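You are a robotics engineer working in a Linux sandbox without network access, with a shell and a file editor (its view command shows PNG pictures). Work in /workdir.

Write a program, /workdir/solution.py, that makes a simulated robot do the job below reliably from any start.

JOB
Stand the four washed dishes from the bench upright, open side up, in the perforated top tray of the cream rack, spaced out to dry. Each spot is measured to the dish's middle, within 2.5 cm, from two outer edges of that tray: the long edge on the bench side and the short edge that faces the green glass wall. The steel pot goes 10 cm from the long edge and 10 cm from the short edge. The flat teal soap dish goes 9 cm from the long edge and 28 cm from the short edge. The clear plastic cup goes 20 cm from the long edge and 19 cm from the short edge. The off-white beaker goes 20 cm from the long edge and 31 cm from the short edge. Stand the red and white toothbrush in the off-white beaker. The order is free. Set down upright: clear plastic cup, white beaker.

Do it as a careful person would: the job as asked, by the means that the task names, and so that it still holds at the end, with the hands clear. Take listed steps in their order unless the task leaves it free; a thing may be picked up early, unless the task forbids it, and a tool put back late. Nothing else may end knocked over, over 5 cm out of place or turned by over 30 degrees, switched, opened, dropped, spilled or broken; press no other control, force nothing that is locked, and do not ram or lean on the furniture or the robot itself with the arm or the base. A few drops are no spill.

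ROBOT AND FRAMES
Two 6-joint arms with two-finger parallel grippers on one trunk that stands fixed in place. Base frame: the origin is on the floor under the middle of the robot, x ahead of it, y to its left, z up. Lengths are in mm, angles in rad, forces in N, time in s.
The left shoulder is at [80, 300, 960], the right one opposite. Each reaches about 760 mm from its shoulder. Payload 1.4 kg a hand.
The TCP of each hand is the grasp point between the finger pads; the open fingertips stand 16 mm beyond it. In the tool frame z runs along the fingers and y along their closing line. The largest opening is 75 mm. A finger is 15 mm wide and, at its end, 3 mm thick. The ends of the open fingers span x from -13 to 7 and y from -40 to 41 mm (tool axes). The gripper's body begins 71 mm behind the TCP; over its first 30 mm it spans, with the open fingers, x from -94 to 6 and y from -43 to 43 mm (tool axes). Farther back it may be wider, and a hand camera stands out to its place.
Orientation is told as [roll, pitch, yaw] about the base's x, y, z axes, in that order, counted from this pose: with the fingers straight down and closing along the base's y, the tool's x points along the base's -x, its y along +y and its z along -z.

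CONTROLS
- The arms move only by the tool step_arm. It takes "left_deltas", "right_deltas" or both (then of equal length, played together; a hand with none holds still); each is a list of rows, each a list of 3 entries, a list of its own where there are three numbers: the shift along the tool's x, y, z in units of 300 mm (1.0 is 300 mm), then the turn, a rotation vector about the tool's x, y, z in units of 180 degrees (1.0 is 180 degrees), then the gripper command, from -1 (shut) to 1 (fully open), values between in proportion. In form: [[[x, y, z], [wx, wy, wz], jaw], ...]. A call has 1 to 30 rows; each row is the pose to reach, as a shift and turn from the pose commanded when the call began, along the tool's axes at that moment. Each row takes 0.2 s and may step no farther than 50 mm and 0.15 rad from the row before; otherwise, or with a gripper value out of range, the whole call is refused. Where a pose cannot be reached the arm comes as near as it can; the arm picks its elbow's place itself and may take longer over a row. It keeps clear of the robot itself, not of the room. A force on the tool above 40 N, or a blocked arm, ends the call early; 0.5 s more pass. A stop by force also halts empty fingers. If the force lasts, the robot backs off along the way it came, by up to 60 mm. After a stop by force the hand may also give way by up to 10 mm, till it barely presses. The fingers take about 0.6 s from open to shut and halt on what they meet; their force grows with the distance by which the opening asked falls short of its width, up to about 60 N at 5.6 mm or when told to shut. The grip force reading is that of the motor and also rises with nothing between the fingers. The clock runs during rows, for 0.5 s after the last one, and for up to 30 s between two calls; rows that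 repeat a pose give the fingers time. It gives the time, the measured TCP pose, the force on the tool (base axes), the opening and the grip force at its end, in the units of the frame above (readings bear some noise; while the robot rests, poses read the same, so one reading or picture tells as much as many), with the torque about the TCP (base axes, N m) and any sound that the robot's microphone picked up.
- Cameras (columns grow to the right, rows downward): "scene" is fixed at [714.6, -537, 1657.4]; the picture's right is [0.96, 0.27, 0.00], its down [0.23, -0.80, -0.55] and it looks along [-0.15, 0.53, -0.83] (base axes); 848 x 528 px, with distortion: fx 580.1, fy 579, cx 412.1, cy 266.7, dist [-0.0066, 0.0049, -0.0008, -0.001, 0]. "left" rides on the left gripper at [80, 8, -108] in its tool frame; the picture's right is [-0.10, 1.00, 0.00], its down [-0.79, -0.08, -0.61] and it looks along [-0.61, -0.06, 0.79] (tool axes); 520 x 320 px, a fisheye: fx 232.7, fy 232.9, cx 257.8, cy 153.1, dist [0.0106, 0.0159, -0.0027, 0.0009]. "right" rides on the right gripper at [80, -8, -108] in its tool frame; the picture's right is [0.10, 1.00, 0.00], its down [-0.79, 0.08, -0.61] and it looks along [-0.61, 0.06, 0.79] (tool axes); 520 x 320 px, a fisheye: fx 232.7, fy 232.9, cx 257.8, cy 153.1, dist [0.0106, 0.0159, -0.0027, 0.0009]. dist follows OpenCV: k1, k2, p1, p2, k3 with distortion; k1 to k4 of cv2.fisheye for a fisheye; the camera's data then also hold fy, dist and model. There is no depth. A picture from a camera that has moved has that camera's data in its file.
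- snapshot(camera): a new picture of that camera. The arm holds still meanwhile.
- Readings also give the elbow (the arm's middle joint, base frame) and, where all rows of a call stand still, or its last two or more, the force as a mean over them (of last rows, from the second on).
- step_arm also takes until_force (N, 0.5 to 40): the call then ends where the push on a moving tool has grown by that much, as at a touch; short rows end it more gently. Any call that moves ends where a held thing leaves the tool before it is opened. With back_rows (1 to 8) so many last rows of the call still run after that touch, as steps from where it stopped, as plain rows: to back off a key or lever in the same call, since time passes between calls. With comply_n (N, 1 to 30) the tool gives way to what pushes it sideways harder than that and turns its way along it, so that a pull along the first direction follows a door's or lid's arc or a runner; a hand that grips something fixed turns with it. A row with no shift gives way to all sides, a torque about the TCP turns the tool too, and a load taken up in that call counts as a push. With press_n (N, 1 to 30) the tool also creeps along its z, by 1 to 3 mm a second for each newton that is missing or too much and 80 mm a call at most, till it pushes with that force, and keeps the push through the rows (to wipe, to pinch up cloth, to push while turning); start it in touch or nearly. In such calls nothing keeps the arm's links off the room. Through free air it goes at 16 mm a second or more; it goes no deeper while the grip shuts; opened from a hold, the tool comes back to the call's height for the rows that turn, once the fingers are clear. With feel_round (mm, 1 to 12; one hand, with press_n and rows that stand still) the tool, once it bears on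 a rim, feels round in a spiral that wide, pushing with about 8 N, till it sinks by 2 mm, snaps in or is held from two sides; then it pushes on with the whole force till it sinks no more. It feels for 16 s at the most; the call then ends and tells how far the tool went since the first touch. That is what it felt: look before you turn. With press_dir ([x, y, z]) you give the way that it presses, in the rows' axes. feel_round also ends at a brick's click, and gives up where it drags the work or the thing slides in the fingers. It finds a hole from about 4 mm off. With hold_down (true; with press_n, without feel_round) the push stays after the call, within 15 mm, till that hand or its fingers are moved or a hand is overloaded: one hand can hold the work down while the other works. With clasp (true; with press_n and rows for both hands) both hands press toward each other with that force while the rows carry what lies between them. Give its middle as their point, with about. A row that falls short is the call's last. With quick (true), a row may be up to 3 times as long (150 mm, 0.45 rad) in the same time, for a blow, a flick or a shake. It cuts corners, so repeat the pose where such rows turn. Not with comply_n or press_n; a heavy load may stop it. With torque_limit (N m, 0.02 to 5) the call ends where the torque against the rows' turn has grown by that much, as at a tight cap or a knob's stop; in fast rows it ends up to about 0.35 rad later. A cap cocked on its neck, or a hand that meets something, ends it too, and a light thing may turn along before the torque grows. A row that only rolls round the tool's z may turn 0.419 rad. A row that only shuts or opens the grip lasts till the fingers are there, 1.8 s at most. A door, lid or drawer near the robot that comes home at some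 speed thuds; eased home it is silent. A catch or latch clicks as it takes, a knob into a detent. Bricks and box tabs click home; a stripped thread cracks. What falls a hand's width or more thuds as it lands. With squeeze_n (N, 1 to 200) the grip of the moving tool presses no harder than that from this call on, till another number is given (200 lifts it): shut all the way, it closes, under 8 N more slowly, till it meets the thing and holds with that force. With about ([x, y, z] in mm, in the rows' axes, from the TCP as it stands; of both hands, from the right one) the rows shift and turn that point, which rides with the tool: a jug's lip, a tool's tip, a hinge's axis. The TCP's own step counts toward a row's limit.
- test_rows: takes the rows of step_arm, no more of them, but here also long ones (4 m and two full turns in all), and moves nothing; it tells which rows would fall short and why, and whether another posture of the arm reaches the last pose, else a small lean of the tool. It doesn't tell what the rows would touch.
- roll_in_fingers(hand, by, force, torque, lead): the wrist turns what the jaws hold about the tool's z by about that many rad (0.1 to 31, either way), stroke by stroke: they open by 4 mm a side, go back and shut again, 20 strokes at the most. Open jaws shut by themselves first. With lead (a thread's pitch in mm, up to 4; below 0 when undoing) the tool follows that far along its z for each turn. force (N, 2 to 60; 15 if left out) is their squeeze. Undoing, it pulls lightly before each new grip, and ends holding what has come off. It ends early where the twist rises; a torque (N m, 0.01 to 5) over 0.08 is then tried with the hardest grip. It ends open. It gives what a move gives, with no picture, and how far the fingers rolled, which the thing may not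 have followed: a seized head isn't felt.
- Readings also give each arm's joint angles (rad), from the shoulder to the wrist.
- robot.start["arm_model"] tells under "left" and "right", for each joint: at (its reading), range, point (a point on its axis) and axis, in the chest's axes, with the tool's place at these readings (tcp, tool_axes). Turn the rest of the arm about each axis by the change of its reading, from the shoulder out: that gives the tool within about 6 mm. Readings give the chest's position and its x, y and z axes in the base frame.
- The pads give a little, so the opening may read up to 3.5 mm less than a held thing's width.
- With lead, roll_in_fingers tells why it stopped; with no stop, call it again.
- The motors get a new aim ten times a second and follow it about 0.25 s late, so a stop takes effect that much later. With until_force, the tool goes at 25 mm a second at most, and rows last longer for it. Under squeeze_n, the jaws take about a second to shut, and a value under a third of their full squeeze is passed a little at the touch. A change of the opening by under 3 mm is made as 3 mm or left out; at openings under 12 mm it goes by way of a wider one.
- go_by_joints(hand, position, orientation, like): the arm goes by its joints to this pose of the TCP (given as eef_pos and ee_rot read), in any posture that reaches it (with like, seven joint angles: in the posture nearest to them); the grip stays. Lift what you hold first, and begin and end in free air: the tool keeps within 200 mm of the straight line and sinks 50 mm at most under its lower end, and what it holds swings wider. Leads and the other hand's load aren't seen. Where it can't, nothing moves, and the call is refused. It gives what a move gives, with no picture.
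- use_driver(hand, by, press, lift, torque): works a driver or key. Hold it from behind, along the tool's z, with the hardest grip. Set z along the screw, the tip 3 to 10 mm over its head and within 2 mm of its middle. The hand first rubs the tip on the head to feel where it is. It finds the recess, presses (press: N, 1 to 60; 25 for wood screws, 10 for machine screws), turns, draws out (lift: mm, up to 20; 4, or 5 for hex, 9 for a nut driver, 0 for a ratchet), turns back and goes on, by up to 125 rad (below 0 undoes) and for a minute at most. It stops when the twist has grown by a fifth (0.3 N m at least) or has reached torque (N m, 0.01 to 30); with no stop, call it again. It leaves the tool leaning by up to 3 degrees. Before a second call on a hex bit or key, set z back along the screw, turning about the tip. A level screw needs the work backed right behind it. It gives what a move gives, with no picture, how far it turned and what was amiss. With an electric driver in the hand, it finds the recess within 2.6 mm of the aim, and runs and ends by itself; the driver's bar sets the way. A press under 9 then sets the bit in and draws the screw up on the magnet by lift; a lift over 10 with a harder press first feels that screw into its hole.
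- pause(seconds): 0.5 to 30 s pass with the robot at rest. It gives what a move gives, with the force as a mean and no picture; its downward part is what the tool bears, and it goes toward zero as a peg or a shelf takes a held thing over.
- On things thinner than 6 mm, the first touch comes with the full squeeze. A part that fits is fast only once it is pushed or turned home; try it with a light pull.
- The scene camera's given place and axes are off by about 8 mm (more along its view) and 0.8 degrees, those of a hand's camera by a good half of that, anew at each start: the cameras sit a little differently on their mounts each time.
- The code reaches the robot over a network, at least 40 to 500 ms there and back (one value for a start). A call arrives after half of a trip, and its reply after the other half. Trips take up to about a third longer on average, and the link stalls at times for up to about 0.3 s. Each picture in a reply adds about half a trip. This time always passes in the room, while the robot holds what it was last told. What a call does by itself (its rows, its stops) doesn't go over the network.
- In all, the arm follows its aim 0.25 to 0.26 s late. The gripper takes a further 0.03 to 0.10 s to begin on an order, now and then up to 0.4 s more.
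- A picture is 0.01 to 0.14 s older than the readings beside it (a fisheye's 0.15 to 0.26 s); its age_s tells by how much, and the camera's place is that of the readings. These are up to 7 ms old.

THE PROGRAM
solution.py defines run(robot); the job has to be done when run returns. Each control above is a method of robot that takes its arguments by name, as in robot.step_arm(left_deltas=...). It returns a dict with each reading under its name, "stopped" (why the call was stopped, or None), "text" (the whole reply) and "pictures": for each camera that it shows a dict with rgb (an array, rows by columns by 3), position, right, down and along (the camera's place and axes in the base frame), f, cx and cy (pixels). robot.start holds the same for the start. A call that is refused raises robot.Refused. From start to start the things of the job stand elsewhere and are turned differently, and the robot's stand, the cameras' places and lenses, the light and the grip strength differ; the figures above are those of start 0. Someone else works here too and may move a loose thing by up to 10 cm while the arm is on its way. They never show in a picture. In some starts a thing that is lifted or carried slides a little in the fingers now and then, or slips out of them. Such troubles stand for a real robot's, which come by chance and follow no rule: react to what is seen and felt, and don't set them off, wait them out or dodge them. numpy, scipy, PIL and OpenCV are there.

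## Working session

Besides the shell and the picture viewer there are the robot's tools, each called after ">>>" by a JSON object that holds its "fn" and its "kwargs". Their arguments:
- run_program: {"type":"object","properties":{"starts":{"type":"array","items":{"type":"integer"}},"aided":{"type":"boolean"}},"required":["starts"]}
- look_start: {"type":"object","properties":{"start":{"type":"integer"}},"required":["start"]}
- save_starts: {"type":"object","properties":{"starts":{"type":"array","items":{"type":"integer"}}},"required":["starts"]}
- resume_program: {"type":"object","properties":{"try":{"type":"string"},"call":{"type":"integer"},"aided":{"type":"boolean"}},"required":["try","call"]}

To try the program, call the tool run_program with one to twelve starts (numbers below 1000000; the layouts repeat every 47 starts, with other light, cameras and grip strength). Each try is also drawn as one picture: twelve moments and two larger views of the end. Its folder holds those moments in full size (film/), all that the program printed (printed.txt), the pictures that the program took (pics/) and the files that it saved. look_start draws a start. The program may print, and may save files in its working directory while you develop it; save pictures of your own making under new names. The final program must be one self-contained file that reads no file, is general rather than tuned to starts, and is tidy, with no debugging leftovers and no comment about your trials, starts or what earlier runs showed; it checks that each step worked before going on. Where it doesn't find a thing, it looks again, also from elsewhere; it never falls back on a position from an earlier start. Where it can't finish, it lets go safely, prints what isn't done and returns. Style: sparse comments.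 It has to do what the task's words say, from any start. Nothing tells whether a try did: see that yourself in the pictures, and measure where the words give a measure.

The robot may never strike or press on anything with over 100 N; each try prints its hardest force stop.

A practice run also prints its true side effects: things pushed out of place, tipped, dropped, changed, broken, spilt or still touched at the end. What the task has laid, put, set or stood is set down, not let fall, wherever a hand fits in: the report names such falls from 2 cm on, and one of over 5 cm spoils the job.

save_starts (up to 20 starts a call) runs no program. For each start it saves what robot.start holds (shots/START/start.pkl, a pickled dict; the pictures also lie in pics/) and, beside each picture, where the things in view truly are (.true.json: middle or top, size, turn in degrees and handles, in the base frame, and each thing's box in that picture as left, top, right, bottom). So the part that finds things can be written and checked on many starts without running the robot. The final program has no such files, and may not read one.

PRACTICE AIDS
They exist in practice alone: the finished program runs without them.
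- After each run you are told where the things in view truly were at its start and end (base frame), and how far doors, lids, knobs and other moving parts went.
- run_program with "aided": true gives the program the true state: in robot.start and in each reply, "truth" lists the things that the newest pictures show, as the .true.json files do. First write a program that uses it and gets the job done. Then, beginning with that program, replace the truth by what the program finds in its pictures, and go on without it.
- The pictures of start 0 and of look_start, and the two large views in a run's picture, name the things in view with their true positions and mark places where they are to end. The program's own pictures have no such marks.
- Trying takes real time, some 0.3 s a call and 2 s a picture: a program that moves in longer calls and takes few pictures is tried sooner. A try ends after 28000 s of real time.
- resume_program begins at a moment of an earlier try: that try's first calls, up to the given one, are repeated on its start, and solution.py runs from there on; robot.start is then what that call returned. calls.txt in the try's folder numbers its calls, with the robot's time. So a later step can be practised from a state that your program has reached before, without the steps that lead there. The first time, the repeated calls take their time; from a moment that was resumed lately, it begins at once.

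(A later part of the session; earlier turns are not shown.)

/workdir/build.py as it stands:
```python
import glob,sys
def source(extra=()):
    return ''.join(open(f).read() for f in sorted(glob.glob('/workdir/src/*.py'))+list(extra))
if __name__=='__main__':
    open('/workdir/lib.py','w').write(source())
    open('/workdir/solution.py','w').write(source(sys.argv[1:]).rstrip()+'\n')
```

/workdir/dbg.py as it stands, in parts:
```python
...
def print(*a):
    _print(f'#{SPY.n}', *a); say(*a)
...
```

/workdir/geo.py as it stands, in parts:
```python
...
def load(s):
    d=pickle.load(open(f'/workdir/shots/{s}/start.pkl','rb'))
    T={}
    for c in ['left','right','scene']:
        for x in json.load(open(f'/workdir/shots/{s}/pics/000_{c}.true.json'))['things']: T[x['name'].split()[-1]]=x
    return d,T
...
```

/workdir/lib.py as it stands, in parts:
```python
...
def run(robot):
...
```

View /workdir/runs/057_start10154/film.png

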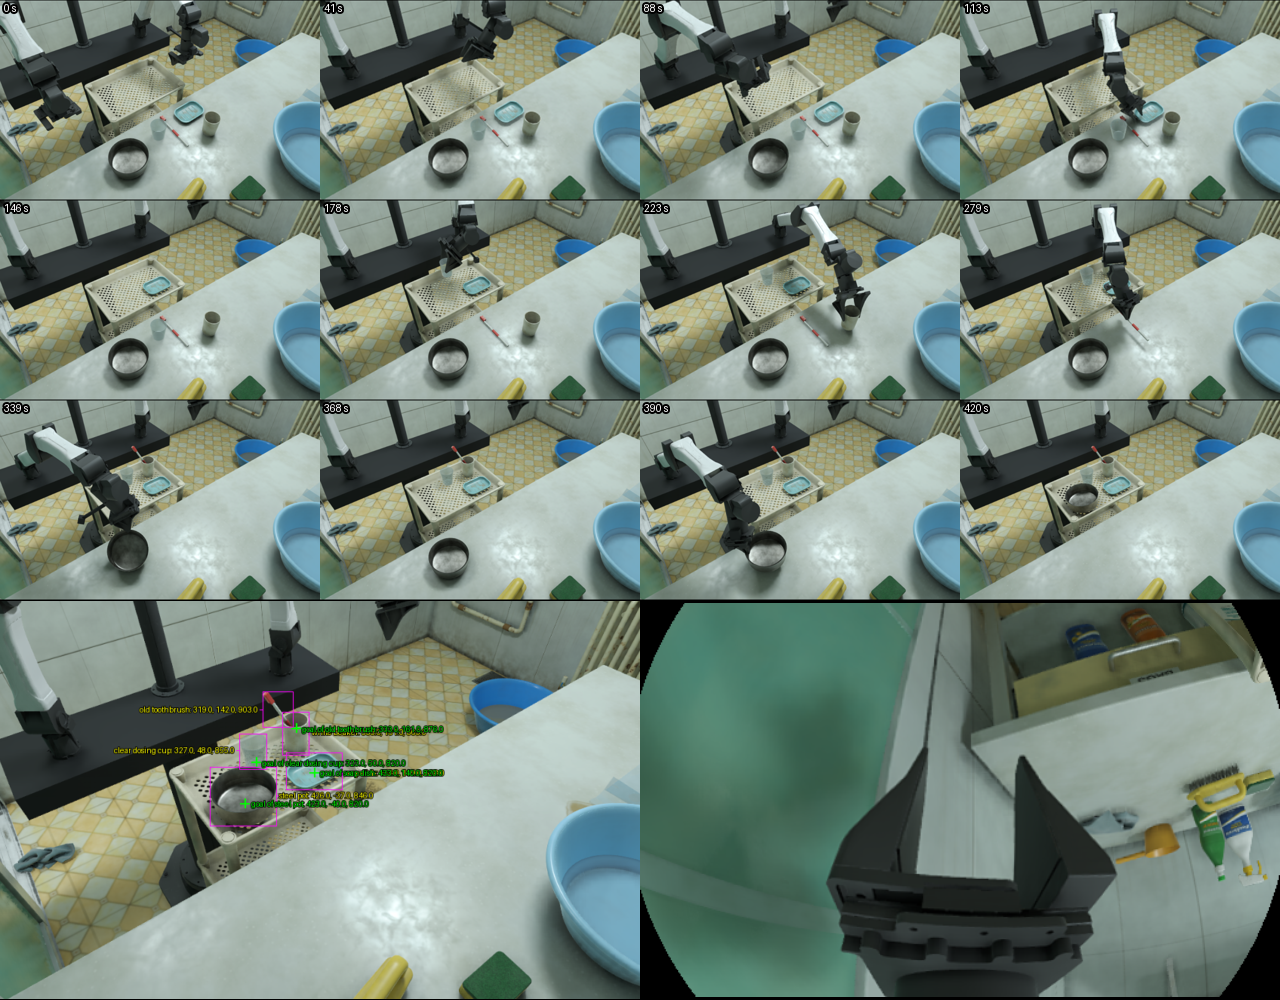

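```bash
cd /workdir && for s in 10154 10222; do echo == $s; awk '{printf "%s:%s:%s ", $1,$2,substr($4,1,4)}' runs/057_start$s/calls.txt | tr ' ' '\n' | tail -75 | tr '\n' ' '; echo; ls runs/057_start$s/pics | grep png | tail -26 | tr '\n' ' '; echo; done
```

```text
== 10154
146:293.0:step 147:295.5:step 148:297.5:step 149:298.9:step 150:299.9:step 151:301.1:step 152:302.2:step 153:304.1:step 154:305.7:step 155:308.0:step 156:312.4:step 157:312.8:snap 158:318.7:step 159:320.7:step 160:321.1:snap 161:321.7:snap 162:323.7:step 163:324.1:snap 164:324.6:snap 165:326.6:step 166:328.1:step 167:329.6:step 168:332.5:step 169:334.2:step 170:335.6:step 171:337.7:step 172:338.1:snap 173:338.7:snap 174:343.2:step 175:345.0:step 176:345.4:snap 177:346.0:snap 178:348.0:step 179:349.9:step 180:351.1:step 181:352.6:step 182:353.7:step 183:355.6:step 184:357.1:step 185:358.7:step 186:360.3:step 187:362.0:step 188:363.8:step 189:367.5:step 190:368.0:snap 191:373.9:step 192:375.9:step 193:376.2:snap 194:376.8:snap 195:378.8:step 196:379.2:snap 197:379.8:snap 198:381.4:step 199:383.0:step 200:384.5:step 201:387.4:step 202:389.3:step 203:389.7:snap 204:390.3:snap 205:396.3:step 206:398.5:step 207:399.0:snap 208:399.6:snap 209:401.8:step 210:403.9:step 211:405.3:step 212:406.4:step 213:407.5:step 214:408.7:step 215:409.8:step 216:411.7:step 217:413.4:step 218:414.7:step 219:419.3:step 220:419.7:snap 
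151_scene.png 153_left.png 154_scene.png 162_left.png 163_scene.png 166_left.png 167_scene.png 180_scene.png 183_right.png 184_scene.png 186_right.png 187_scene.png 195_right.png 196_scene.png 199_right.png 200_scene.png 214_scene.png 217_right.png 218_scene.png 220_right.png 221_scene.png 227_right.png 228_scene.png 231_right.png 232_scene.png 244_scene.png 
== 10222
159:257.1:step 160:257.2:snap 161:262.7:step 162:264.1:step 163:264.2:snap 164:264.4:snap 165:265.8:step 166:265.9:snap 167:266.1:snap 168:267.3:step 169:268.6:step 170:270.4:step 171:273.0:step 172:274.4:step 173:276.1:step 174:276.2:snap 175:276.3:snap 176:280.2:step 177:281.2:step 178:281.3:snap 179:281.4:snap 180:284.0:step 181:285.0:step 182:286.4:step 183:286.6:snap 184:286.7:snap 185:290.6:step 186:291.8:step 187:291.9:snap 188:292.1:snap 189:293.9:step 190:295.2:step 191:296.0:step 192:296.8:step 193:297.7:step 194:298.9:step 195:299.7:step 196:302.1:step 197:303.6:step 198:304.8:step 199:306.2:step 200:307.5:step 201:308.9:step 202:311.8:step 203:311.9:snap 204:317.0:step 205:318.5:step 206:318.6:snap 207:318.8:snap 208:320.2:step 209:320.4:snap 210:320.5:snap 211:321.7:step 212:322.8:step 213:323.8:step 214:324.8:step 215:326.4:step 216:328.3:step 217:330.9:step 218:332.1:step 219:332.3:snap 220:332.4:snap 221:337.7:step 222:339.4:step 223:339.5:snap 224:339.6:snap 225:341.7:step 226:343.5:step 227:344.6:step 228:345.4:step 229:347.6:step 230:348.9:step 231:350.1:step 232:355.3:step 233:355.4:snap 
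166_scene.png 169_right.png 170_scene.png 183_scene.png 186_right.png 187_scene.png 189_right.png 190_scene.png 197_right.png 198_scene.png 201_right.png 202_scene.png 206_right.png 207_scene.png 210_right.png 211_scene.png 227_scene.png 230_right.png 231_scene.png 233_right.png 234_scene.png 243_right.png 244_scene.png 247_right.png 248_scene.png 257_scene.png 
```

View /workdir/runs/057_start10222/film.png

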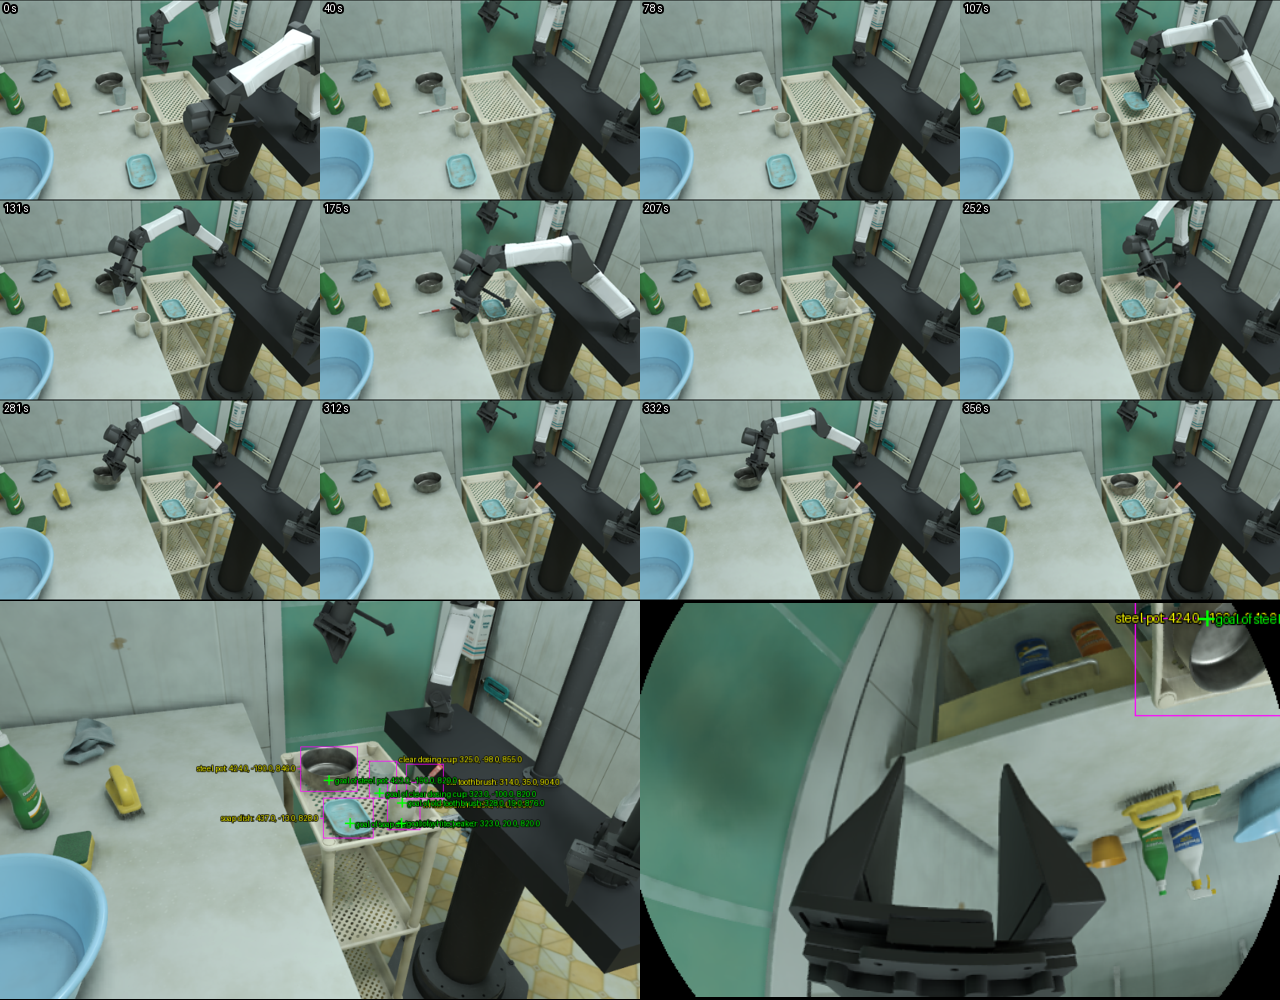

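```bash
cd /workdir && python3 - <<'E'
import cv2,numpy as np,json
def tile(run,name,c=None):
    im=cv2.imread(f'runs/{run}/pics/{name}.png')
    if 'scene' in name:
        x,y=c; im=im[max(y-100,0):max(y-100,0)+200,max(x-130,0):max(x-130,0)+260]; im=cv2.resize(im,(390,300),interpolation=cv2.INTER_CUBIC)
    else: im=cv2.copyMakeBorder(cv2.resize(im,(390,240)),30,30,0,0,0)
    cv2.putText(im,run[9:]+' '+name,(4,16),0,.5,(0,255,255),1); return im
T=[tile('057_start10154',n,(330,370)) for n in '186_right 187_scene 195_right 196_scene 199_right 200_scene 227_right 228_scene'.split()]
T+=[tile('057_start10222',n,(300,200)) for n in '189_right 190_scene 197_right 198_scene 201_right 202_scene 206_right 207_scene 210_right 211_scene 243_right 244_scene'.split()]
cv2.imwrite('v/a.png',np.vstack([np.hstack(T[i:i+4]) for i in range(0,len(T),4)]))
E
```

```text
(no output)
```

View /workdir/v/a.png

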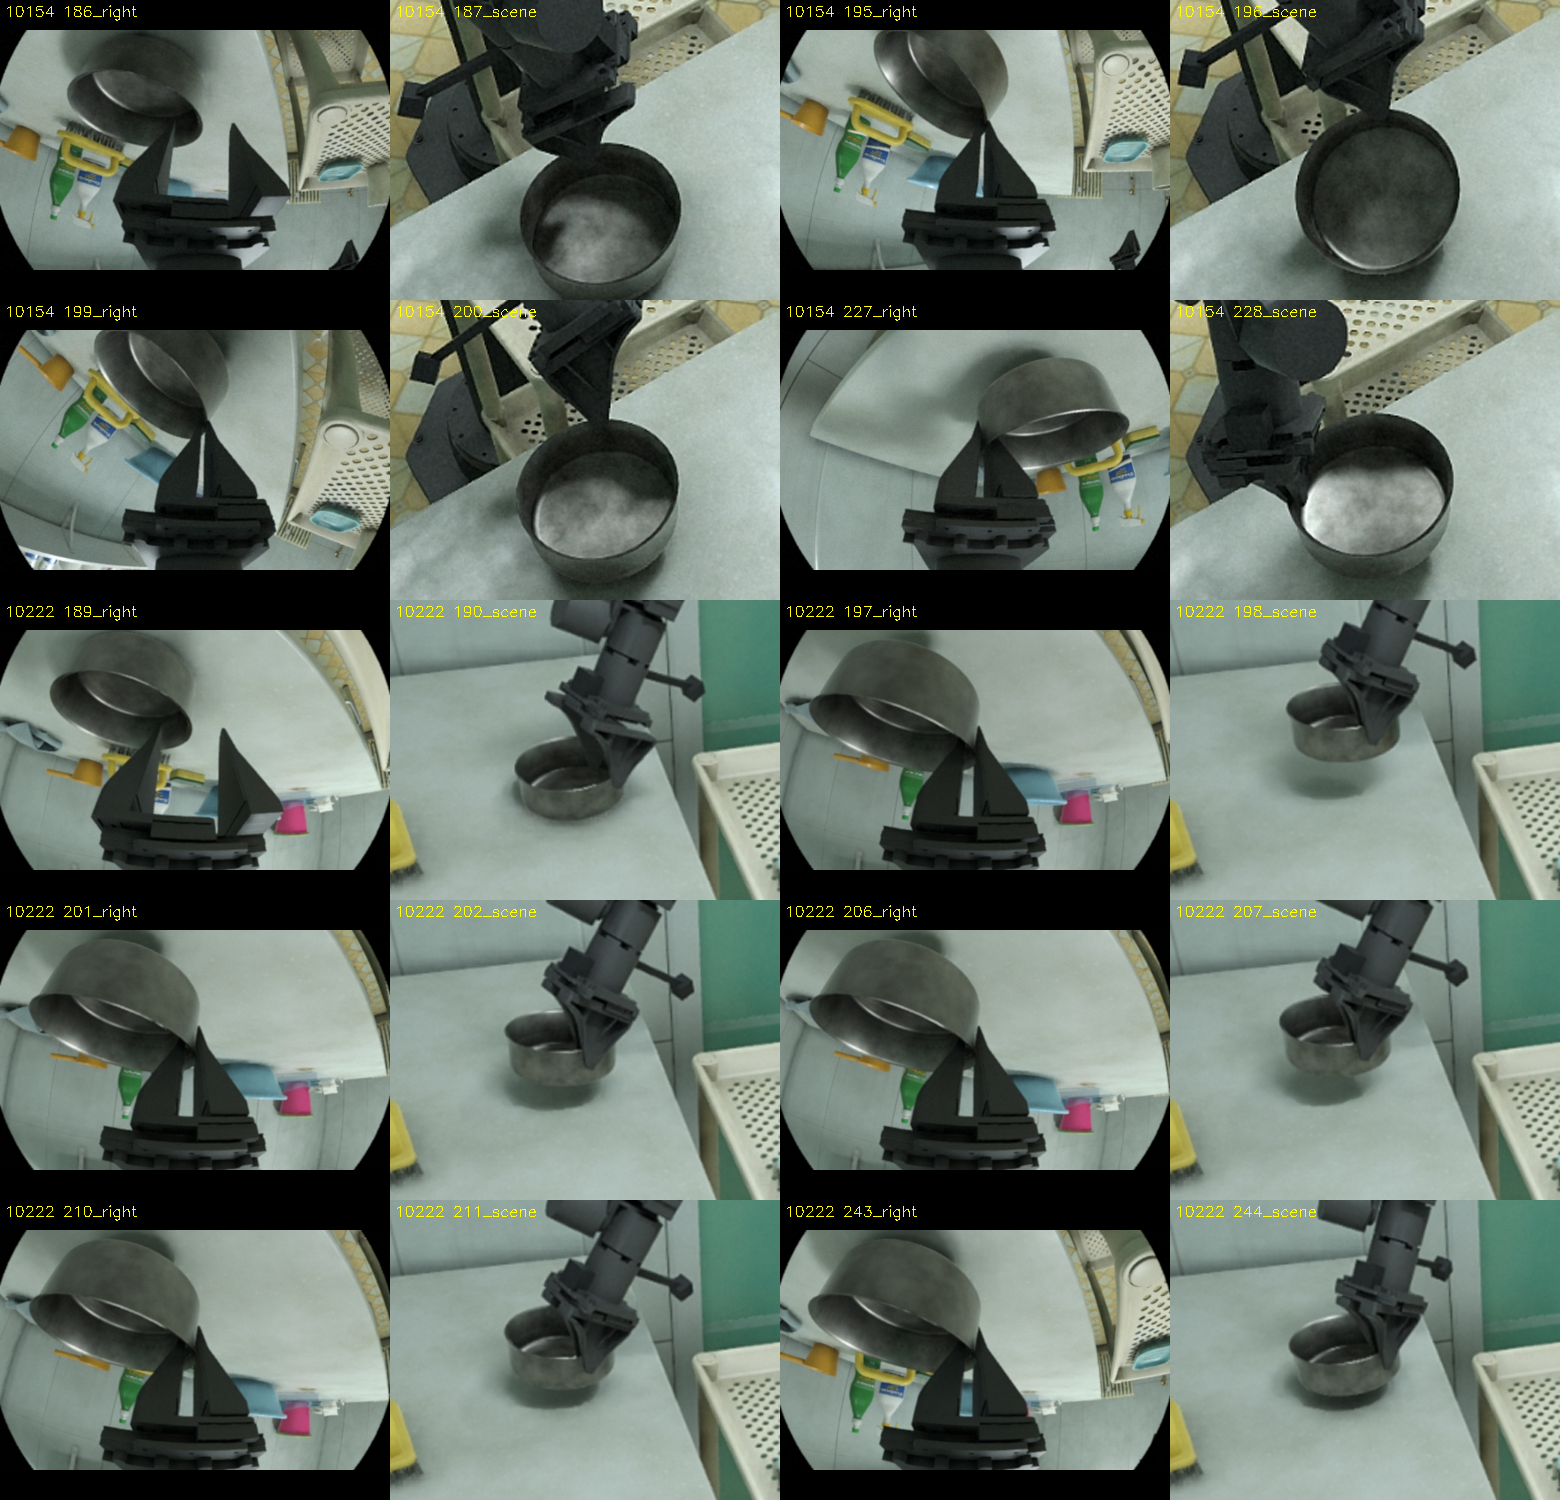

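```bash
cd /workdir; for r in runs/033_* runs/047_* runs/048_* runs/049_* runs/057_*; do m=$(grep -v -E "^(Everything|All|Done|The job)" $r/printed.txt | grep -E "held up|missed|slipped|sit in|cannot|no clear|stopped" | cut -c1-70 | tr '\n' ';'); [ -n "$m" ] && echo "$r: $m"; done; cat dbg.py verb.py logs.py | head -170
```

```text
runs/033_start6197: the left arm was stopped: stopped in row 10 (left hand): the held thin;
runs/047_start5594: #53 STOPPED stopped in row 7 (left hand): the held thing left the tool;#53 the left arm was stopped: stopped in row 7 (left hand): the held t;
runs/049_start9408: the left arm was stopped: stopped in row 23 (left hand): the held thin;
runs/049_start9434: the right arm was stopped: stopped in row 1 (right hand): the held thi;
runs/057_start10092: the fingers missed the soap dish;
runs/057_start10154: the right arm is held up by something;
runs/057_start10222: the right arm is held up by something;
runs/057_start10300: the toothbrush has slipped out of the fingers;


# ================= DEBUG
import pickle, time, traceback
np.set_printoptions(precision=1, suppress=True, linewidth=200)
LOG = []
SEEN = {}; STATE = {}
class Spy:
    def __init__(s, r): s.r = r; s.start = r.start; s.Refused = r.Refused; s.n = 0; s.pics = 0; s.note(r.start)
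    def note(s, out):
        for t in out.get('truth') or []: SEEN[t['name'].split()[-1]] = t
    def __getattr__(s, k):
        def f(**kw):
            out = getattr(s.r, k)(**kw); s.n += 1; s.note(out)
            LOG.append((s.n, k, kw, {a: b for a, b in out.items() if a != 'arm_model'}))
            if k == 'snapshot' and 'JOB' in globals(): STATE[s.n] = {KEYS[t]: p for t, p in JOB.things.items() if t in KEYS}
            if out.get('stopped'): print('STOPPED', out['stopped'])
            extra = [l for l in out['text'].split('\n') if l and not l.startswith(('time_s', 'left', 'right', 'chest'))]
            if extra and k != 'snapshot': say('TEXT', extra[:3])
            return out
        return f
def wrap(owner, name, after):
    get = (lambda: globals()[name]) if owner is None else (lambda: getattr(owner, name))
    inner = get()
    def f(*a, **k):
        t = time.time(); r = inner(*a, **k); after(r, time.time() - t, *a, **k); return r
    if owner is None: globals()[name] = f
    else: setattr(owner, name, f)
def d6(p): e = untwist(p); return np.r_[e[:3], np.degrees(e[3:])]
def miss(arm): return arm.miss
KEYS = {POT: 'pot', DISH: 'dish', CUP: 'cup', BEAKER: 'beaker', BRUSH: 'toothbrush'}
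def versus(thing, pose):
    t = SEEN.get(KEYS[thing]); tr = SEEN.get('tray')
    if not t or not tr: return ''
    true = shift(tr['top']) @ turn(Z, np.radians(tr['yaw'] + 90))
    mid = [0, 3, 5.] if thing is BRUSH else [0, 0, thing.height / 2]
    return f"err {apply(inverse(JOB.tray) @ pose, np.array([mid]))[0] - apply(inverse(true), np.array([t['centre']], float))[0]} tilt {t['tilt']}/{np.degrees(np.arccos(min(1, abs(pose[2, 0 if thing is BRUSH else 2])))):.0f}"
OUT = open('dbg.txt', 'w'); _print = print
def print(*a):
    _print(f'#{SPY.n}', *a); say(*a)
def say(*a): _print(f'#{SPY.n}', *a, file=OUT, flush=True)
VERBOSE = globals().get('VERBOSE', 1)
def _send(r, t, arm, aims, *a, **k):
    if VERBOSE > 1: say('   send', len(aims), 'miss', miss(arm), 'F', arm.reading[arm.name + '_wrist_force'], 'gap', arm.gap)
wrap(Arm, 'send', _send)
wrap(Arm, 'touch_down', lambda r, t, arm, tool, b: say('down', origin(arm.tool) - origin(tool)))
wrap(Arm, 'grip', lambda r, t, arm, o, *a, **k: say('grip', o, 'gap', arm.gap, 'F', arm.reading[arm.name + '_finger_force'], 'miss', miss(arm)))
def _fit(r, t, views, thing, pose, spread, tint=None, **k):
    if thing in KEYS and views[0].fisheye and tint is None:
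        say('fit', len(views), thing.name, f'q {r[1]:.2f} seen {r[2]:.0f} ev {r[3]:.1f}', 'moved', d6(inverse(pose) @ r[0]), versus(thing, r[0]))
        FITS.append((SPY.n - 1, KEYS[thing], [v.pose for v in views], pose, tuple(r), views[0].tool))
FITS = []
wrap(None, 'fit', _fit)
wrap(None, 'choose_grasp', lambda r, t, arms, thing, tray, things, failed: say('PLAN', thing.name, r and (r.arm.name, f'firm {r.firm} open {r.opening} place {best_place(r, r.held, tray, things)[0]:.1f} tilt {np.degrees(np.arccos(-(things[thing] @ r.arrival)[2, 2])):.0f} askew {norm(d6(r.held @ r.arrival)[3:]):.0f}', origin(r.arrival).round().tolist())))
wrap(Job, 'calibrate', lambda r, t, job: say('CAL', f'{t:.0f}s', origin(job.tray), np.degrees(heading(job.tray)).round(1), SEEN.get('tray'), [(np.degrees(a.errors[:6]), a.errors[6:9] * 1000, a.errors[9:12]) for a in job.arms]))
wrap(Job, 'survey', lambda r, t, job, *a, **k: say('SURVEY', [(KEYS[th], origin(inverse(job.tray) @ p).round().tolist(), versus(th, p)) for th, p in job.things.items() if th in KEYS]))
def _unch(r, t, a, b, pts):
    if r < 0.7: say('unchanged', round(r, 2), origin(inverse(JOB.tray) @ shift(pts.mean(0))).round().tolist())
wrap(None, 'unchanged', _unch)
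wrap(Job, 'locate', lambda r, t, job, views, thing, stayed: (r is None or 0 < stayed[0] < .35 or views[0].fisheye or job.surprising(thing, r)) and say('locate', thing.name, 'hand' if views[0].fisheye else '', f'stayed {stayed[0]:.2f}', r is not None and (origin(inverse(job.tray) @ r).round().tolist(), 'upright', upright(r), 'surprise', job.surprising(thing, r))))
wrap(None, 'agreed_merit', lambda r, t, views, thing, pose, tray: say('agreed', thing.name, round(r, 2), origin(inverse(tray) @ pose).round().tolist(), upright(pose)))
def _init(r, t, job, robot):
    global JOB; JOB = job
wrap(Job, '__init__', _init)
_run = run
def run(robot):
    global SPY
    SPY = Spy(robot); t = time.time()
    try:
        _run(SPY)
    except Exception:
        print(traceback.format_exc())
    print(f'time {time.time() - t:.0f} cpu {time.process_time():.0f}')
    pickle.dump(dict(log=LOG, state=STATE, mounts=[a.given_mount for a in JOB.arms], fits=FITS, tray=JOB.tray, scene=JOB.scene.pose, errors=[a.errors for a in JOB.arms], start=dict(robot.start)), open('log.pkl', 'wb'))
VERBOSE = 2
from t_id import *
from t_dims import KEY
import glob,re
def truej(side,q,e):
    if len(e)==15: return q+joint_errors(side,q,e)
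    t=q
    for _ in range(6): t=t+q-readings(side,t,e)
    return t
NEW=pickle.load(open('newcal.pkl','rb'))
class Log:
    def __init__(s,run,new=True):
        s.run=run; s.L=L=pickle.load(open(f'runs/{run}/log.pkl','rb')); s.tray=L['tray']; s.calls={n:(k,kw,r) for n,k,kw,r in L['log']}
        m=re.search(r'CAL \d+s \[([^\]]*)\] (\S+)',open(f'runs/{run}/dbg.txt').read())
        if m:
            t=shift(np.array(m[1].split(),float))@turn(Z,np.radians(float(m[2])))
            if norm(origin(t)-origin(s.tray))>.3: s.tray=t
        s.G=np.eye(4)
        if new and run in NEW: t,L['errors']=NEW[run]; s.G=t@inverse(s.tray); s.tray=t; L['scene']=s.G@L['scene']
        s.truths={}; seen={}; s.reads={}; last=L['start']
        for t in L['start'].get('truth') or []: seen[t['name'].split()[-1]]=t
        for n,k,kw,r in L['log']:
            for t in r.get('truth') or []: seen[t['name'].split()[-1]]=t
            if 'left_eef_pos' in r: last=r
            s.truths[n]=dict(seen); s.reads[n]=last
    def rgb(s,n): k,kw,r=s.calls[n]; return r['pictures'][kw['camera']]['rgb']
    def cam(s,n): return s.calls[n][1].get('camera')
    def view(s,n):
        h=s.cam(n); v=View(s.calls[n][2]['pictures'][h]); r=s.reads[n]
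        if h=='scene':
            v.pose=s.L['scene']
            for i,(a,side) in enumerate((('left',1),('right',-1))):
                q=solve_joints(side,pose_of(r,a)); v.hide(arm_balls(side,truej(side,q,s.L['errors'][i]),r[a+'_finger_gap'],True),8)
            return v
        i=int(h=='right'); side=1-2*i; e=s.L['errors'][i]; m=s.L['mounts'][i]
        q=solve_joints(side,v.pose@inverse(m)); v.tool=forward(side,truej(side,q,e)); v.pose=v.tool@m@twist(e[9:15]); v.gap=r[h+'_finger_gap']
        return v.hide(placed(v.tool,hand_balls(side,v.gap,camera=False)),.5)
    def gauge(s,n):
        tr=s.truths[1]['tray']; return s.tray@inverse(shift(tr['top'])@turn(Z,np.radians(tr['yaw']+90)))
    def centre(s,n,k): return apply(s.gauge(n),np.array([s.truths[n][k]['centre']],float))[0]
    def fits(s): return s.L['fits']
def overlay(v,rgb,items,half=None,sc=2,dim=True):
    im=cv2.resize(rgb[...,::-1],None,fx=sc,fy=sc,interpolation=cv2.INTER_CUBIC); pts=[]
    if dim:
        m=cv2.resize(v.clear,None,fx=sc,fy=sc,interpolation=0); im[cv2.morphologyEx(m,cv2.MORPH_GRADIENT,np.ones((2,2),np.uint8))>0]=(255,128,0)
    for (th,p),c in zip(items,[(0,255,0),(255,0,255),(0,255,255),(0,0,255),(255,255,0)]):
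        P=v.project(apply(p,th.outline(origin(inverse(p)@v.pose))[0].reshape(-1,3))); pts.append(P)
        for u in P: cv2.circle(im,tuple(((u+.5)*sc-.5).round().astype(int).tolist()),1,c,-1)
    if half: c=np.clip((pts[0].min(0)+pts[0].max(0))/2,half,np.array(rgb.shape[1::-1])-half); return cv2.getRectSubPix(im,(int(2*half[0]*sc),int(2*half[1]*sc)),tuple((c*sc).tolist()))
    return im
def showfits(specs,cols=3,half=(110,100),sc=2):
    ims=[];lab=[]
    for run,n,*j in specs:
        g=Log(run); f=[f for f in g.fits() if f[0]==n][j[0] if j else 0]; ims.append(overlay(g.view(n),g.rgb(n),[(KEY[f[1]],f[4][0])],half,sc)); lab.append(f'{run[9:]}#{n} q{f[4][1]:.2f}')
    cv2.imwrite('v/a.png',sheet(ims,cols,labels=lab))
```

```bash
cd /workdir && python3 - <<'E'
import json,numpy as np,glob
import solution as S
for run,names in (('057_start10154','183 186 195 199 217 220 227'),('057_start10222','186 189 197 201 206 210 230 233 243')):
    st=sorted(glob.glob(f'runs/{run}/pics/*_right.json'))
    for n in names.split():
        j=json.load(open(f'runs/{run}/pics/{n}_right.json'))
        R=np.array([j['right'],j['down'],j['along']]).T
        M=np.array([[.1,1,0],[-.79,.08,-.61],[-.61,.06,.79]]).T
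        T=R@M.T; p=np.array(j['position'])-T@[80,-8,-108]
        print(run,n,p.round(0),'z',T[:,2].round(2),'y',T[:,1].round(2))
E
```

```text
057_start10154 183 [ 606. -148.  896.] z [ 0.35  0.43 -0.83] y [-0.78  0.64  0.01]
057_start10154 186 [ 609. -138.  867.] z [ 0.35  0.43 -0.83] y [-0.78  0.63  0.01]
057_start10154 195 [ 621. -131.  919.] z [ 0.4   0.44 -0.8 ] y [-0.78  0.64 -0.04]
057_start10154 199 [ 608. -126.  884.] z [ 0.64  0.29 -0.71] y [-0.72  0.57 -0.41]
057_start10154 217 [ 622. -202.  896.] z [ 0.46 -0.16 -0.87] y [0.63 0.76 0.2 ]
057_start10154 220 [ 625. -207.  865.] z [ 0.46 -0.18 -0.87] y [0.64 0.75 0.18]
057_start10154 227 [ 638. -216.  881.] z [ 0.47 -0.17 -0.87] y [0.63 0.76 0.19]
057_start10222 186 [ 617. -256.  885.] z [ 0.44  0.17 -0.88] y [-0.41  0.92 -0.02]
057_start10222 189 [ 635. -255.  862.] z [ 0.45  0.18 -0.87] y [-0.41  0.92 -0.02]
057_start10222 197 [ 642. -253.  920.] z [ 0.49  0.18 -0.85] y [-0.4   0.92 -0.04]
057_start10222 201 [ 656. -253.  883.] z [ 0.53  0.22 -0.81] y [-0.4   0.92 -0.01]
057_start10222 206 [ 656. -260.  896.] z [ 0.51  0.14 -0.85] y [-0.4   0.92 -0.09]
057_start10222 210 [ 656. -259.  873.] z [ 0.53  0.12 -0.84] y [-0.4   0.92 -0.11]
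057_start10222 230 [ 610. -283.  887.] z [ 0.36  0.33 -0.87] y [-0.7   0.72 -0.01]
057_start10222 233 [ 622. -280.  860.] z [ 0.36  0.33 -0.87] y [-0.7   0.72 -0.01]
057_start10222 243 [ 631. -272.  873.] z [ 0.36  0.33 -0.87] y [-0.69  0.73 -0.01]
```

```bash
cd /workdir && diff <(sed 's/\btrials\b/guesses/g' sol_048.py) solution.py; python3 build.py verb.py dbg.py
```

```text
555c555
<     """For trial poses near the first: the summed support of the outline's runs, and how many are in view."""
---
>     """For guessed poses near the first: the summed support of the outline's runs, and how many are in view."""
571,572c571,573
<     """For trial poses near the first: pixels all round a convex part."""
<     hull = corners[cv2.convexHull(view.project(apply(guesses[0], corners)).astype(np.float32), returnPoints=False)[:, 0]]
---
>     """For guessed poses near the first: pixels all round a convex part."""
>     pixels = view.project(apply(guesses[0], corners)).astype(np.float32)
>     hull = corners[cv2.convexHull(pixels, returnPoints=False)[:, 0]]
782a784
> EMPTY = 0.5
902c904,906
<             if self.reading["stopped"] or norm(origin(self.read_pose()) - origin(expected)) > 40:
---
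>             trouble = self.reading["stopped"]
>             if trouble or norm(origin(self.read_pose()) - origin(expected)) > 40:
>                 trouble = f"the {self.name} arm was stopped: {trouble or 'it fell short'}"
905,907c909,912
<                 if "left the tool" in (self.reading["stopped"] or ""):
<                     self.load = None
<                 raise Setback(f"the {self.name} arm was stopped: {self.reading['stopped'] or 'it fell short'}")
---
>             if self.load and self.gap < EMPTY:
>                 trouble, self.load = f"the {self.load[0].name} has slipped out of the fingers", None
>             if trouble:
>                 raise Setback(trouble)
1057a1063,1069
> def neck_grasps():
>     """From any side, on the part of the toothbrush that stands out of the beaker."""
>     spin, tilt, flip = np.radians(grid(np.arange(0, 360, 15), np.arange(0, 51, 10), [0, 180])).T
>     poses = shift(-27, 0, BRUSH.axis_z) @ turn(X, spin) @ turn(Z, flip) @ leaning(tilt, 9)
>     return Grasps(poses, poses, 34, 6, tilt ** 2)
> 
> 
1085c1097
<                   1.5 * tilt ** 2 + 10 * askew + 4 * (askew > 0.5) + 12 * corner + lever + 3 * (tub.size < OPEN / 2))
---
>                   1.5 * tilt ** 2 + 10 * askew + 4 * (askew > 0.5) + 40 * corner + lever + 3 * (tub.size < OPEN / 2))
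1096a1109,1110
>     if in_beaker(thing, pose):
>         return [neck_grasps()]
1198a1213,1221
> def in_beaker(thing, pose):
>     return thing is BRUSH and stands(pose)
> 
> 
> def lifting(thing, pose):
>     """The shift that takes a thing clear of what it rests on or stands in."""
>     return shift(62 * ([0, 0, 1] - pose[:3, X])) if in_beaker(thing, pose) else shift(0, 0, LIFT)
> 
> 
1286c1309
<         self.things, self.missing, self.lost = {}, list(THINGS), set()
---
>         self.things, self.missing, self.lost, self.not_set_down = {}, list(THINGS), set(), set()
1395c1418
<         if (stayed and not self.doubted(thing, pose)) or (thing is BRUSH and stands(pose)):
---
>         if (stayed and not self.doubted(thing, pose)) or in_beaker(thing, pose):
1409c1432
<             if thing is BRUSH and stands(last):
---
>             if in_beaker(thing, last):
1474a1498,1500
>             if in_beaker(thing, pose):
>                 views = [view.hide_thing(BEAKER, self.things[BEAKER]) for view in views]
>                 spread = 3, 3, 2, 0.05, 0.05, 0
1487c1513
<         if thing is BRUSH:
---
>         if thing is BRUSH and not stands(pose):
1497c1523
<         if not max(plan.width - 6, 0.5) < arm.gap < plan.width + 12:
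---
>         if not max(plan.width - 6, EMPTY) < arm.gap < plan.width + 12:
1499a1526
>         self.not_set_down.add(thing)
1501c1528
<         arm.glide(shift(0, 0, LIFT) @ backed_off(arm.tool, 10), 6, correct=False)
---
>         arm.glide(lifting(thing, self.things[thing]) @ backed_off(arm.tool, 10), 6, correct=False)
1545c1572
<             if thing is BRUSH and stands(end):
---
>             if in_beaker(thing, end):
1552a1580
>         self.not_set_down.discard(thing)
1566c1594
<                     self.set_down(plan, end, shift(0, 0, LIFT) @ end)
---
>                     self.set_down(plan, end, lifting(thing, end) @ end)
1592c1620
<     def in_place(self, thing, tolerance=18):
---
>     def in_place(self, thing, tolerance):
1599a1628,1631
>     def done(self, thing, tolerance=18):
>         """A thing that has only fallen into its place still has to be picked up and set down."""
>         return self.in_place(thing, tolerance) and thing not in self.not_set_down
> 
1603c1635
<             if ready and thing not in self.missing and not self.in_place(thing) and self.tries[thing] < 10:
---
>             if ready and thing not in self.missing and not self.done(thing) and self.tries[thing] < 10:
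1630,1631c1662,1663
<     undone = [thing.name for thing in THINGS if not job.in_place(thing, 23)]
<     print("Not in place: " + ", ".join(undone) if undone else "Everything is in place.")
---
>     undone = [thing.name for thing in THINGS if not job.done(thing, 23)]
>     print("Not done: " + ", ".join(undone) if undone else "Everything is in place.")
```

>>> {"fn": "run_program", "kwargs": {"starts": [10154,10222,10092], "aided": true}}

```text
start 10154: the program ran to its end; ended at 420 s after 215 calls; force stops 0; side effects: none; picture: runs/058_start10154/film.png
truly, at the start (base frame, mm): steel pot middle [678.0, -160.0, 826.0], turned -90.0 degrees; top rack tray top [390.0, 50.0, 820.0], turned -90.0 degrees; soap dish middle [632.0, 163.0, 808.0], turned -90.0 degrees; clear dosing cup middle [647.0, -10.0, 835.0], turned -90.0 degrees; white beaker middle [747.0, 166.0, 843.0], turned 177.0 degrees; old toothbrush middle [665.0, 53.0, 805.0], turned -90.0 degrees; green bench drawer middle [754.0, 300.0, 669.0], slid to 0.0 (shut 0.0, open 330.0); yellow bench drawer middle [754.0, -247.0, 669.0], slid to 0.0 (shut 0.0, open 330.0)
truly, at the end (base frame, mm): steel pot middle [425.0, -36.0, 846.0], turned -22.0 degrees; soap dish middle [433.0, 138.0, 828.0], turned -81.0 degrees; clear dosing cup middle [327.0, 49.0, 855.0], turned -129.0 degrees; white beaker middle [333.0, 163.0, 863.0], turned 121.0 degrees; old toothbrush middle [319.0, 144.0, 903.0], turned 6.0 degrees
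truly, parts that move: green bench drawer slides from 0 (shut) to 330 (open) mm: 0 at the start, 0 to 0 on the way, 0 at the end; yellow bench drawer slides from 0 (shut) to 330 (open) mm: 0 at the start, 0 to 0 on the way, 0 at the end; frosted sliding door slides from 0 (shut) to 650 (open) mm: 650 at the start, 650 to 650 on the way, 650 at the end
#161 the steel pot has been moved
#181 STOPPED stopped in row 5 (right hand): the held thing left the tool; the commanded pose is now the measured one
#181 the steel pot has slipped out of the fingers
#183 the right arm is held up by something
#215 Everything is in place.
#215 time 503 cpu 63

start 10222: the program ran to its end; ended at 310 s after 193 calls; force stops 0; side effects: none; picture: runs/058_start10222/film.png
truly, at the start (base frame, mm): steel pot middle [678.0, -310.0, 826.0], turned -90.0 degrees; top rack tray top [390.0, -100.0, 820.0], turned -90.0 degrees; soap dish middle [642.0, 242.0, 808.0], turned -90.0 degrees; clear dosing cup middle [647.0, -160.0, 835.0], turned -90.0 degrees; white beaker middle [595.0, 66.0, 843.0], turned 180.0 degrees; old toothbrush middle [665.0, -97.0, 805.0], turned -90.0 degrees; yellow bench drawer middle [754.0, -397.0, 669.0], slid to 0.0 (shut 0.0, open 330.0); green bench drawer middle [754.0, 150.0, 669.0], slid to 0.0 (shut 0.0, open 330.0)
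truly, at the end (base frame, mm): steel pot middle [430.0, -185.0, 846.0], turned -31.0 degrees; top rack tray top [390.0, -100.0, 820.0], turned -90.0 degrees; soap dish middle [436.0, -12.0, 828.0], turned -89.0 degrees; clear dosing cup middle [326.0, -101.0, 855.0], turned -84.0 degrees; white beaker middle [328.0, 17.0, 863.0], turned -176.0 degrees; old toothbrush middle [341.0, -2.0, 903.0], turned 68.0 degrees
truly, parts that move: yellow bench drawer slides from 0 (shut) to 330 (open) mm: 0 at the start, 0 to 0 on the way, 0 at the end; green bench drawer slides from 0 (shut) to 330 (open) mm: 0 at the start, 0 to 0 on the way, 0 at the end
#193 Everything is in place.
#193 time 389 cpu 54

start 10092: the program ran to its end; ended at 290 s after 179 calls; force stops 0; side effects: soap dish was dropped, not set down; soap dish was let fall 5 cm into its place; picture: runs/058_start10092/film.png
truly, at the start (base frame, mm): steel pot middle [507.0, -521.0, 826.0], turned -135.0 degrees; top rack tray top [453.0, -170.0, 820.0], turned -135.0 degrees; soap dish middle [815.0, -177.0, 808.0], turned -135.0 degrees; clear dosing cup middle [592.0, -394.0, 835.0], turned -135.0 degrees; white beaker middle [769.0, -365.0, 843.0], turned -46.0 degrees; old toothbrush middle [649.0, -362.0, 805.0], turned -135.0 degrees; yellow bench drawer middle [500.0, -637.0, 669.0], slid to 0.0 (shut 0.0, open 330.0)
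truly, at the end (base frame, mm): steel pot middle [415.0, -254.0, 846.0], turned -107.0 degrees; top rack tray top [453.0, -170.0, 820.0], turned -135.0 degrees; soap dish middle [846.0, -174.0, 808.0], turned -150.0 degrees; clear dosing cup middle [410.0, -119.0, 855.0], turned -137.0 degrees; white beaker middle [499.0, -37.0, 863.0], turned -86.0 degrees; old toothbrush middle [484.0, -23.0, 905.0], turned -145.0 degrees; yellow bench drawer middle [500.0, -637.0, 669.0], slid to 0.0 (shut 0.0, open 330.0)
truly, parts that move: yellow bench drawer slides from 0 (shut) to 330 (open) mm: 0 at the start, 0 to 0 on the way, 0 at the end; green bench drawer slides from 0 (shut) to 330 (open) mm: 0 at the start, 0 to 0 on the way, 0 at the end
#49 STOPPED stopped in row 1 (right hand): the held thing left the tool; the commanded pose is now the measured one
#49 the right arm was stopped: stopped in row 1 (right hand): the held thing left the tool; the commanded pose is now the measured one
#179 Not done: soap dish
#179 time 379 cpu 58
```

```bash
cd /workdir; awk -F'[# ]' '$2>=34 && $2<=70' runs/058_start10092/dbg.txt | cut -c1-260; grep -E "PLAN" runs/058_start10092/dbg.txt | cut -c1-200
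```

```text
#34    send 12 miss [ 0.8 -2.   0.6] F [-1.9, 2.0, -2.9] gap 75.0
#35 CAL 77s [ 453.9 -171.1  820. ] -44.7 {'name': 'top rack tray', 'top': [453.0, -170.0, 820.0], 'size': [320.0, 210.0], 'yaw': -135.0} [(array([-0.3,  0. , -0.1, -0.7,  3.4, -0.6]), array([0.1, 1.2, 1.2]), array([-0.9, -0.3,  5.6])), (array([-0.6,  0.1,  0.1
#36 SURVEY [('dish', [261.0, 251.0, -20.0], 'err [ 0.4 -0.   0.5] tilt 0/0'), ('beaker', [362.0, 86.0, -20.0], 'err [ 0.2  0.6 -0.8] tilt 0/0'), ('pot', [287.0, -209.0, -20.0], 'err [ 0.5  0.9 -0.2] tilt 0/0'), ('toothbrush', [277.0, -1.0, -20.0], 'err [ 2.7 -
#36 PLAN soap dish ('right', 'firm True open 31 place 0.0 tilt 52 askew 30', [-24.0, -65.0, 20.0])
#37    send 12 miss [-1.2  3.2 -0.2] F [-10.5, 0.2, -1.1] gap 31.0
#38    send 5 miss [-1.2  0.3 -2.5] F [-6.6, -1.6, 2.3] gap 31.0
#40 fit 1 soap dish q 0.56 seen 32 ev 13.9 moved [-4.9 -2.1  1.1  0.   0.  -0.4] err [-4.5 -2.2  1.6] tilt 0/0
#41    send 2 miss [0.1 0.9 1.1] F [-14.0, -1.3, 2.1] gap 31.0
#43 fit 1 soap dish q 0.57 seen 32 ev 14.4 moved [-4.4 -5.1 -0.2  0.   0.  -1.1] err [-9.  -7.3  1.4] tilt 0/0
#44    send 2 miss [-0.7  0.4 -0.5] F [-5.1, -0.9, 0.8] gap 31.0
#45    send 3 miss [1.9 0.5 4.9] F [-9.1, -1.9, 2.0] gap 31.0
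#46    send 2 miss [ 2.4 -0.1  4.6] F [-5.0, -0.9, 2.6] gap 31.0
#47    send 2 miss [2.4 0.4 4.9] F [2.4, 0.3, 1.4] gap 31.0
#48    send 2 miss [ 2.7 -0.5  4.4] F [-1.5, 0.5, 3.6] gap 31.0
#49 STOPPED stopped in row 1 (right hand): the held thing left the tool; the commanded pose is now the measured one
#49 TEXT ['stopped in row 1 (right hand): the held thing left the tool; the commanded pose is now the measured one']
#49 the right arm was stopped: stopped in row 1 (right hand): the held thing left the tool; the commanded pose is now the measured one
#50    send 4 miss [5.6 2.5 8.9] F [-6.0, -0.2, 1.4] gap 30.8
#50 grip 31 gap 30.8 F 0.2 miss [5.6 2.5 8.9]
#51    send 4 miss [ -4.3   0.5 -16.6] F [12.3, 1.5, -3.1] gap 31.0
#52    send 6 miss [1.7 0.7 6.3] F [11.4, 0.2, 0.1] gap 31.0
#53    send 16 miss [-0.1  4.1  2.2] F [0.0, 1.2, -1.9] gap 31.0
#54 locate soap dish  stayed 0.10 ([281.0, 275.0, -20.0], 'upright', np.True_, 'surprise', False)
#54 SURVEY [('dish', [281.0, 275.0, -20.0], 'err [ 0.7 -0.3  0.5] tilt 0/0'), ('beaker', [361.0, 86.0, -20.0], 'err [ 0.2  0.5 -0.8] tilt 0/0'), ('pot', [287.0, -209.0, -20.0], 'err [ 0.5  1.  -0.2] tilt 0/0'), ('toothbrush', [277.0, -1.0, -20.0], 'err [ 3.1 -
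#54 PLAN soap dish None
#54 PLAN clear cup ('right', 'firm True open 75.0 place 0.0 tilt 20 askew 0', [-0.0, -0.0, 40.0])
#55    send 7 miss [-2.5 -4.7  2. ] F [-11.3, 2.2, -3.9] gap 74.6
#56    send 4 miss [-2.9 -0.8 -2.8] F [-12.4, 1.1, -3.1] gap 74.6
#58 fit 1 clear cup q 0.42 seen 29 ev 8.4 moved [-1.7 -4.2 -2.3  0.   0.   0. ] err [-1.8 -3.9 -2. ] tilt 0/0
#59    send 3 miss [2.6 0.4 3.1] F [0.2, -0.2, 1.5] gap 74.6
#61 fit 1 clear cup q 0.43 seen 29 ev 8.5 moved [ 0.5 -2.6 -1.1  0.   0.   0. ] err [-1.2 -6.6 -3.1] tilt 0/0
#62    send 2 miss [-1.3  1.5 -4. ] F [-3.3, 0.7, 2.4] gap 74.6
#63    send 1 miss [-0.2 -0.2 -3.6] F [1.6, 0.7, 0.3] gap 74.6
#64    send 1 miss [-0.2 -0.3 -3.6] F [-2.4, 0.3, 0.3] gap 74.6
#65    send 1 miss [-0.1 -0.5  0.5] F [-11.7, 2.7, -1.1] gap 74.6
#66    send 4 miss [-1.  -0.2 -2.3] F [-8.6, 3.1, 0.1] gap 74.6
#67    send 1 miss [ 2.6 -1.1 -3.4] F [2.4, 0.8, 1.1] gap 56.5
#67 grip 0 gap 56.5 F 5.1 miss [ 2.6 -1.1 -3.4]
#68    send 9 miss [ 0.  -0.5 -3.6] F [0.8, 0.7, -2.2] gap 56.5
#70 fit 2 clear cup q 0.44 seen 18 ev 5.8 moved [-0.8 -2.   4.4 -0.2  0.8 -1.3] err [ 0.2 -6.3 -1.4] tilt 1/1
#70 fit 2 clear cup q 0.45 seen 17 ev 5.6 moved [-0.4 -2.3  4.5 -1.4 -1.5 -7.5] err [-0.7 -5.8 -1.3] tilt 1/2
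#36 PLAN soap dish ('right', 'firm True open 31 place 0.0 tilt 52 askew 30', [-24.0, -65.0, 20.0])
#54 PLAN soap dish None
#54 PLAN clear cup ('right', 'firm True open 75.0 place 0.0 tilt 20 askew 0', [-0.0, -0.0, 40.0])
#84 PLAN soap dish None
#84 PLAN beaker ('right', 'firm True open 75.0 place 0.0 tilt 65 askew 0', [-1.0, -1.0, 63.0])
#115 PLAN soap dish None
#115 PLAN toothbrush ('right', 'firm True open 34 place 3.9 tilt 30 askew 0', [-44.0, 0.0, 18.0])
#150 PLAN soap dish None
#150 PLAN steel pot ('right', 'firm True open 48.56 place 0.0 tilt 4 askew 0', [-66.0, 6.0, 39.0])
#179 PLAN soap dish None
```

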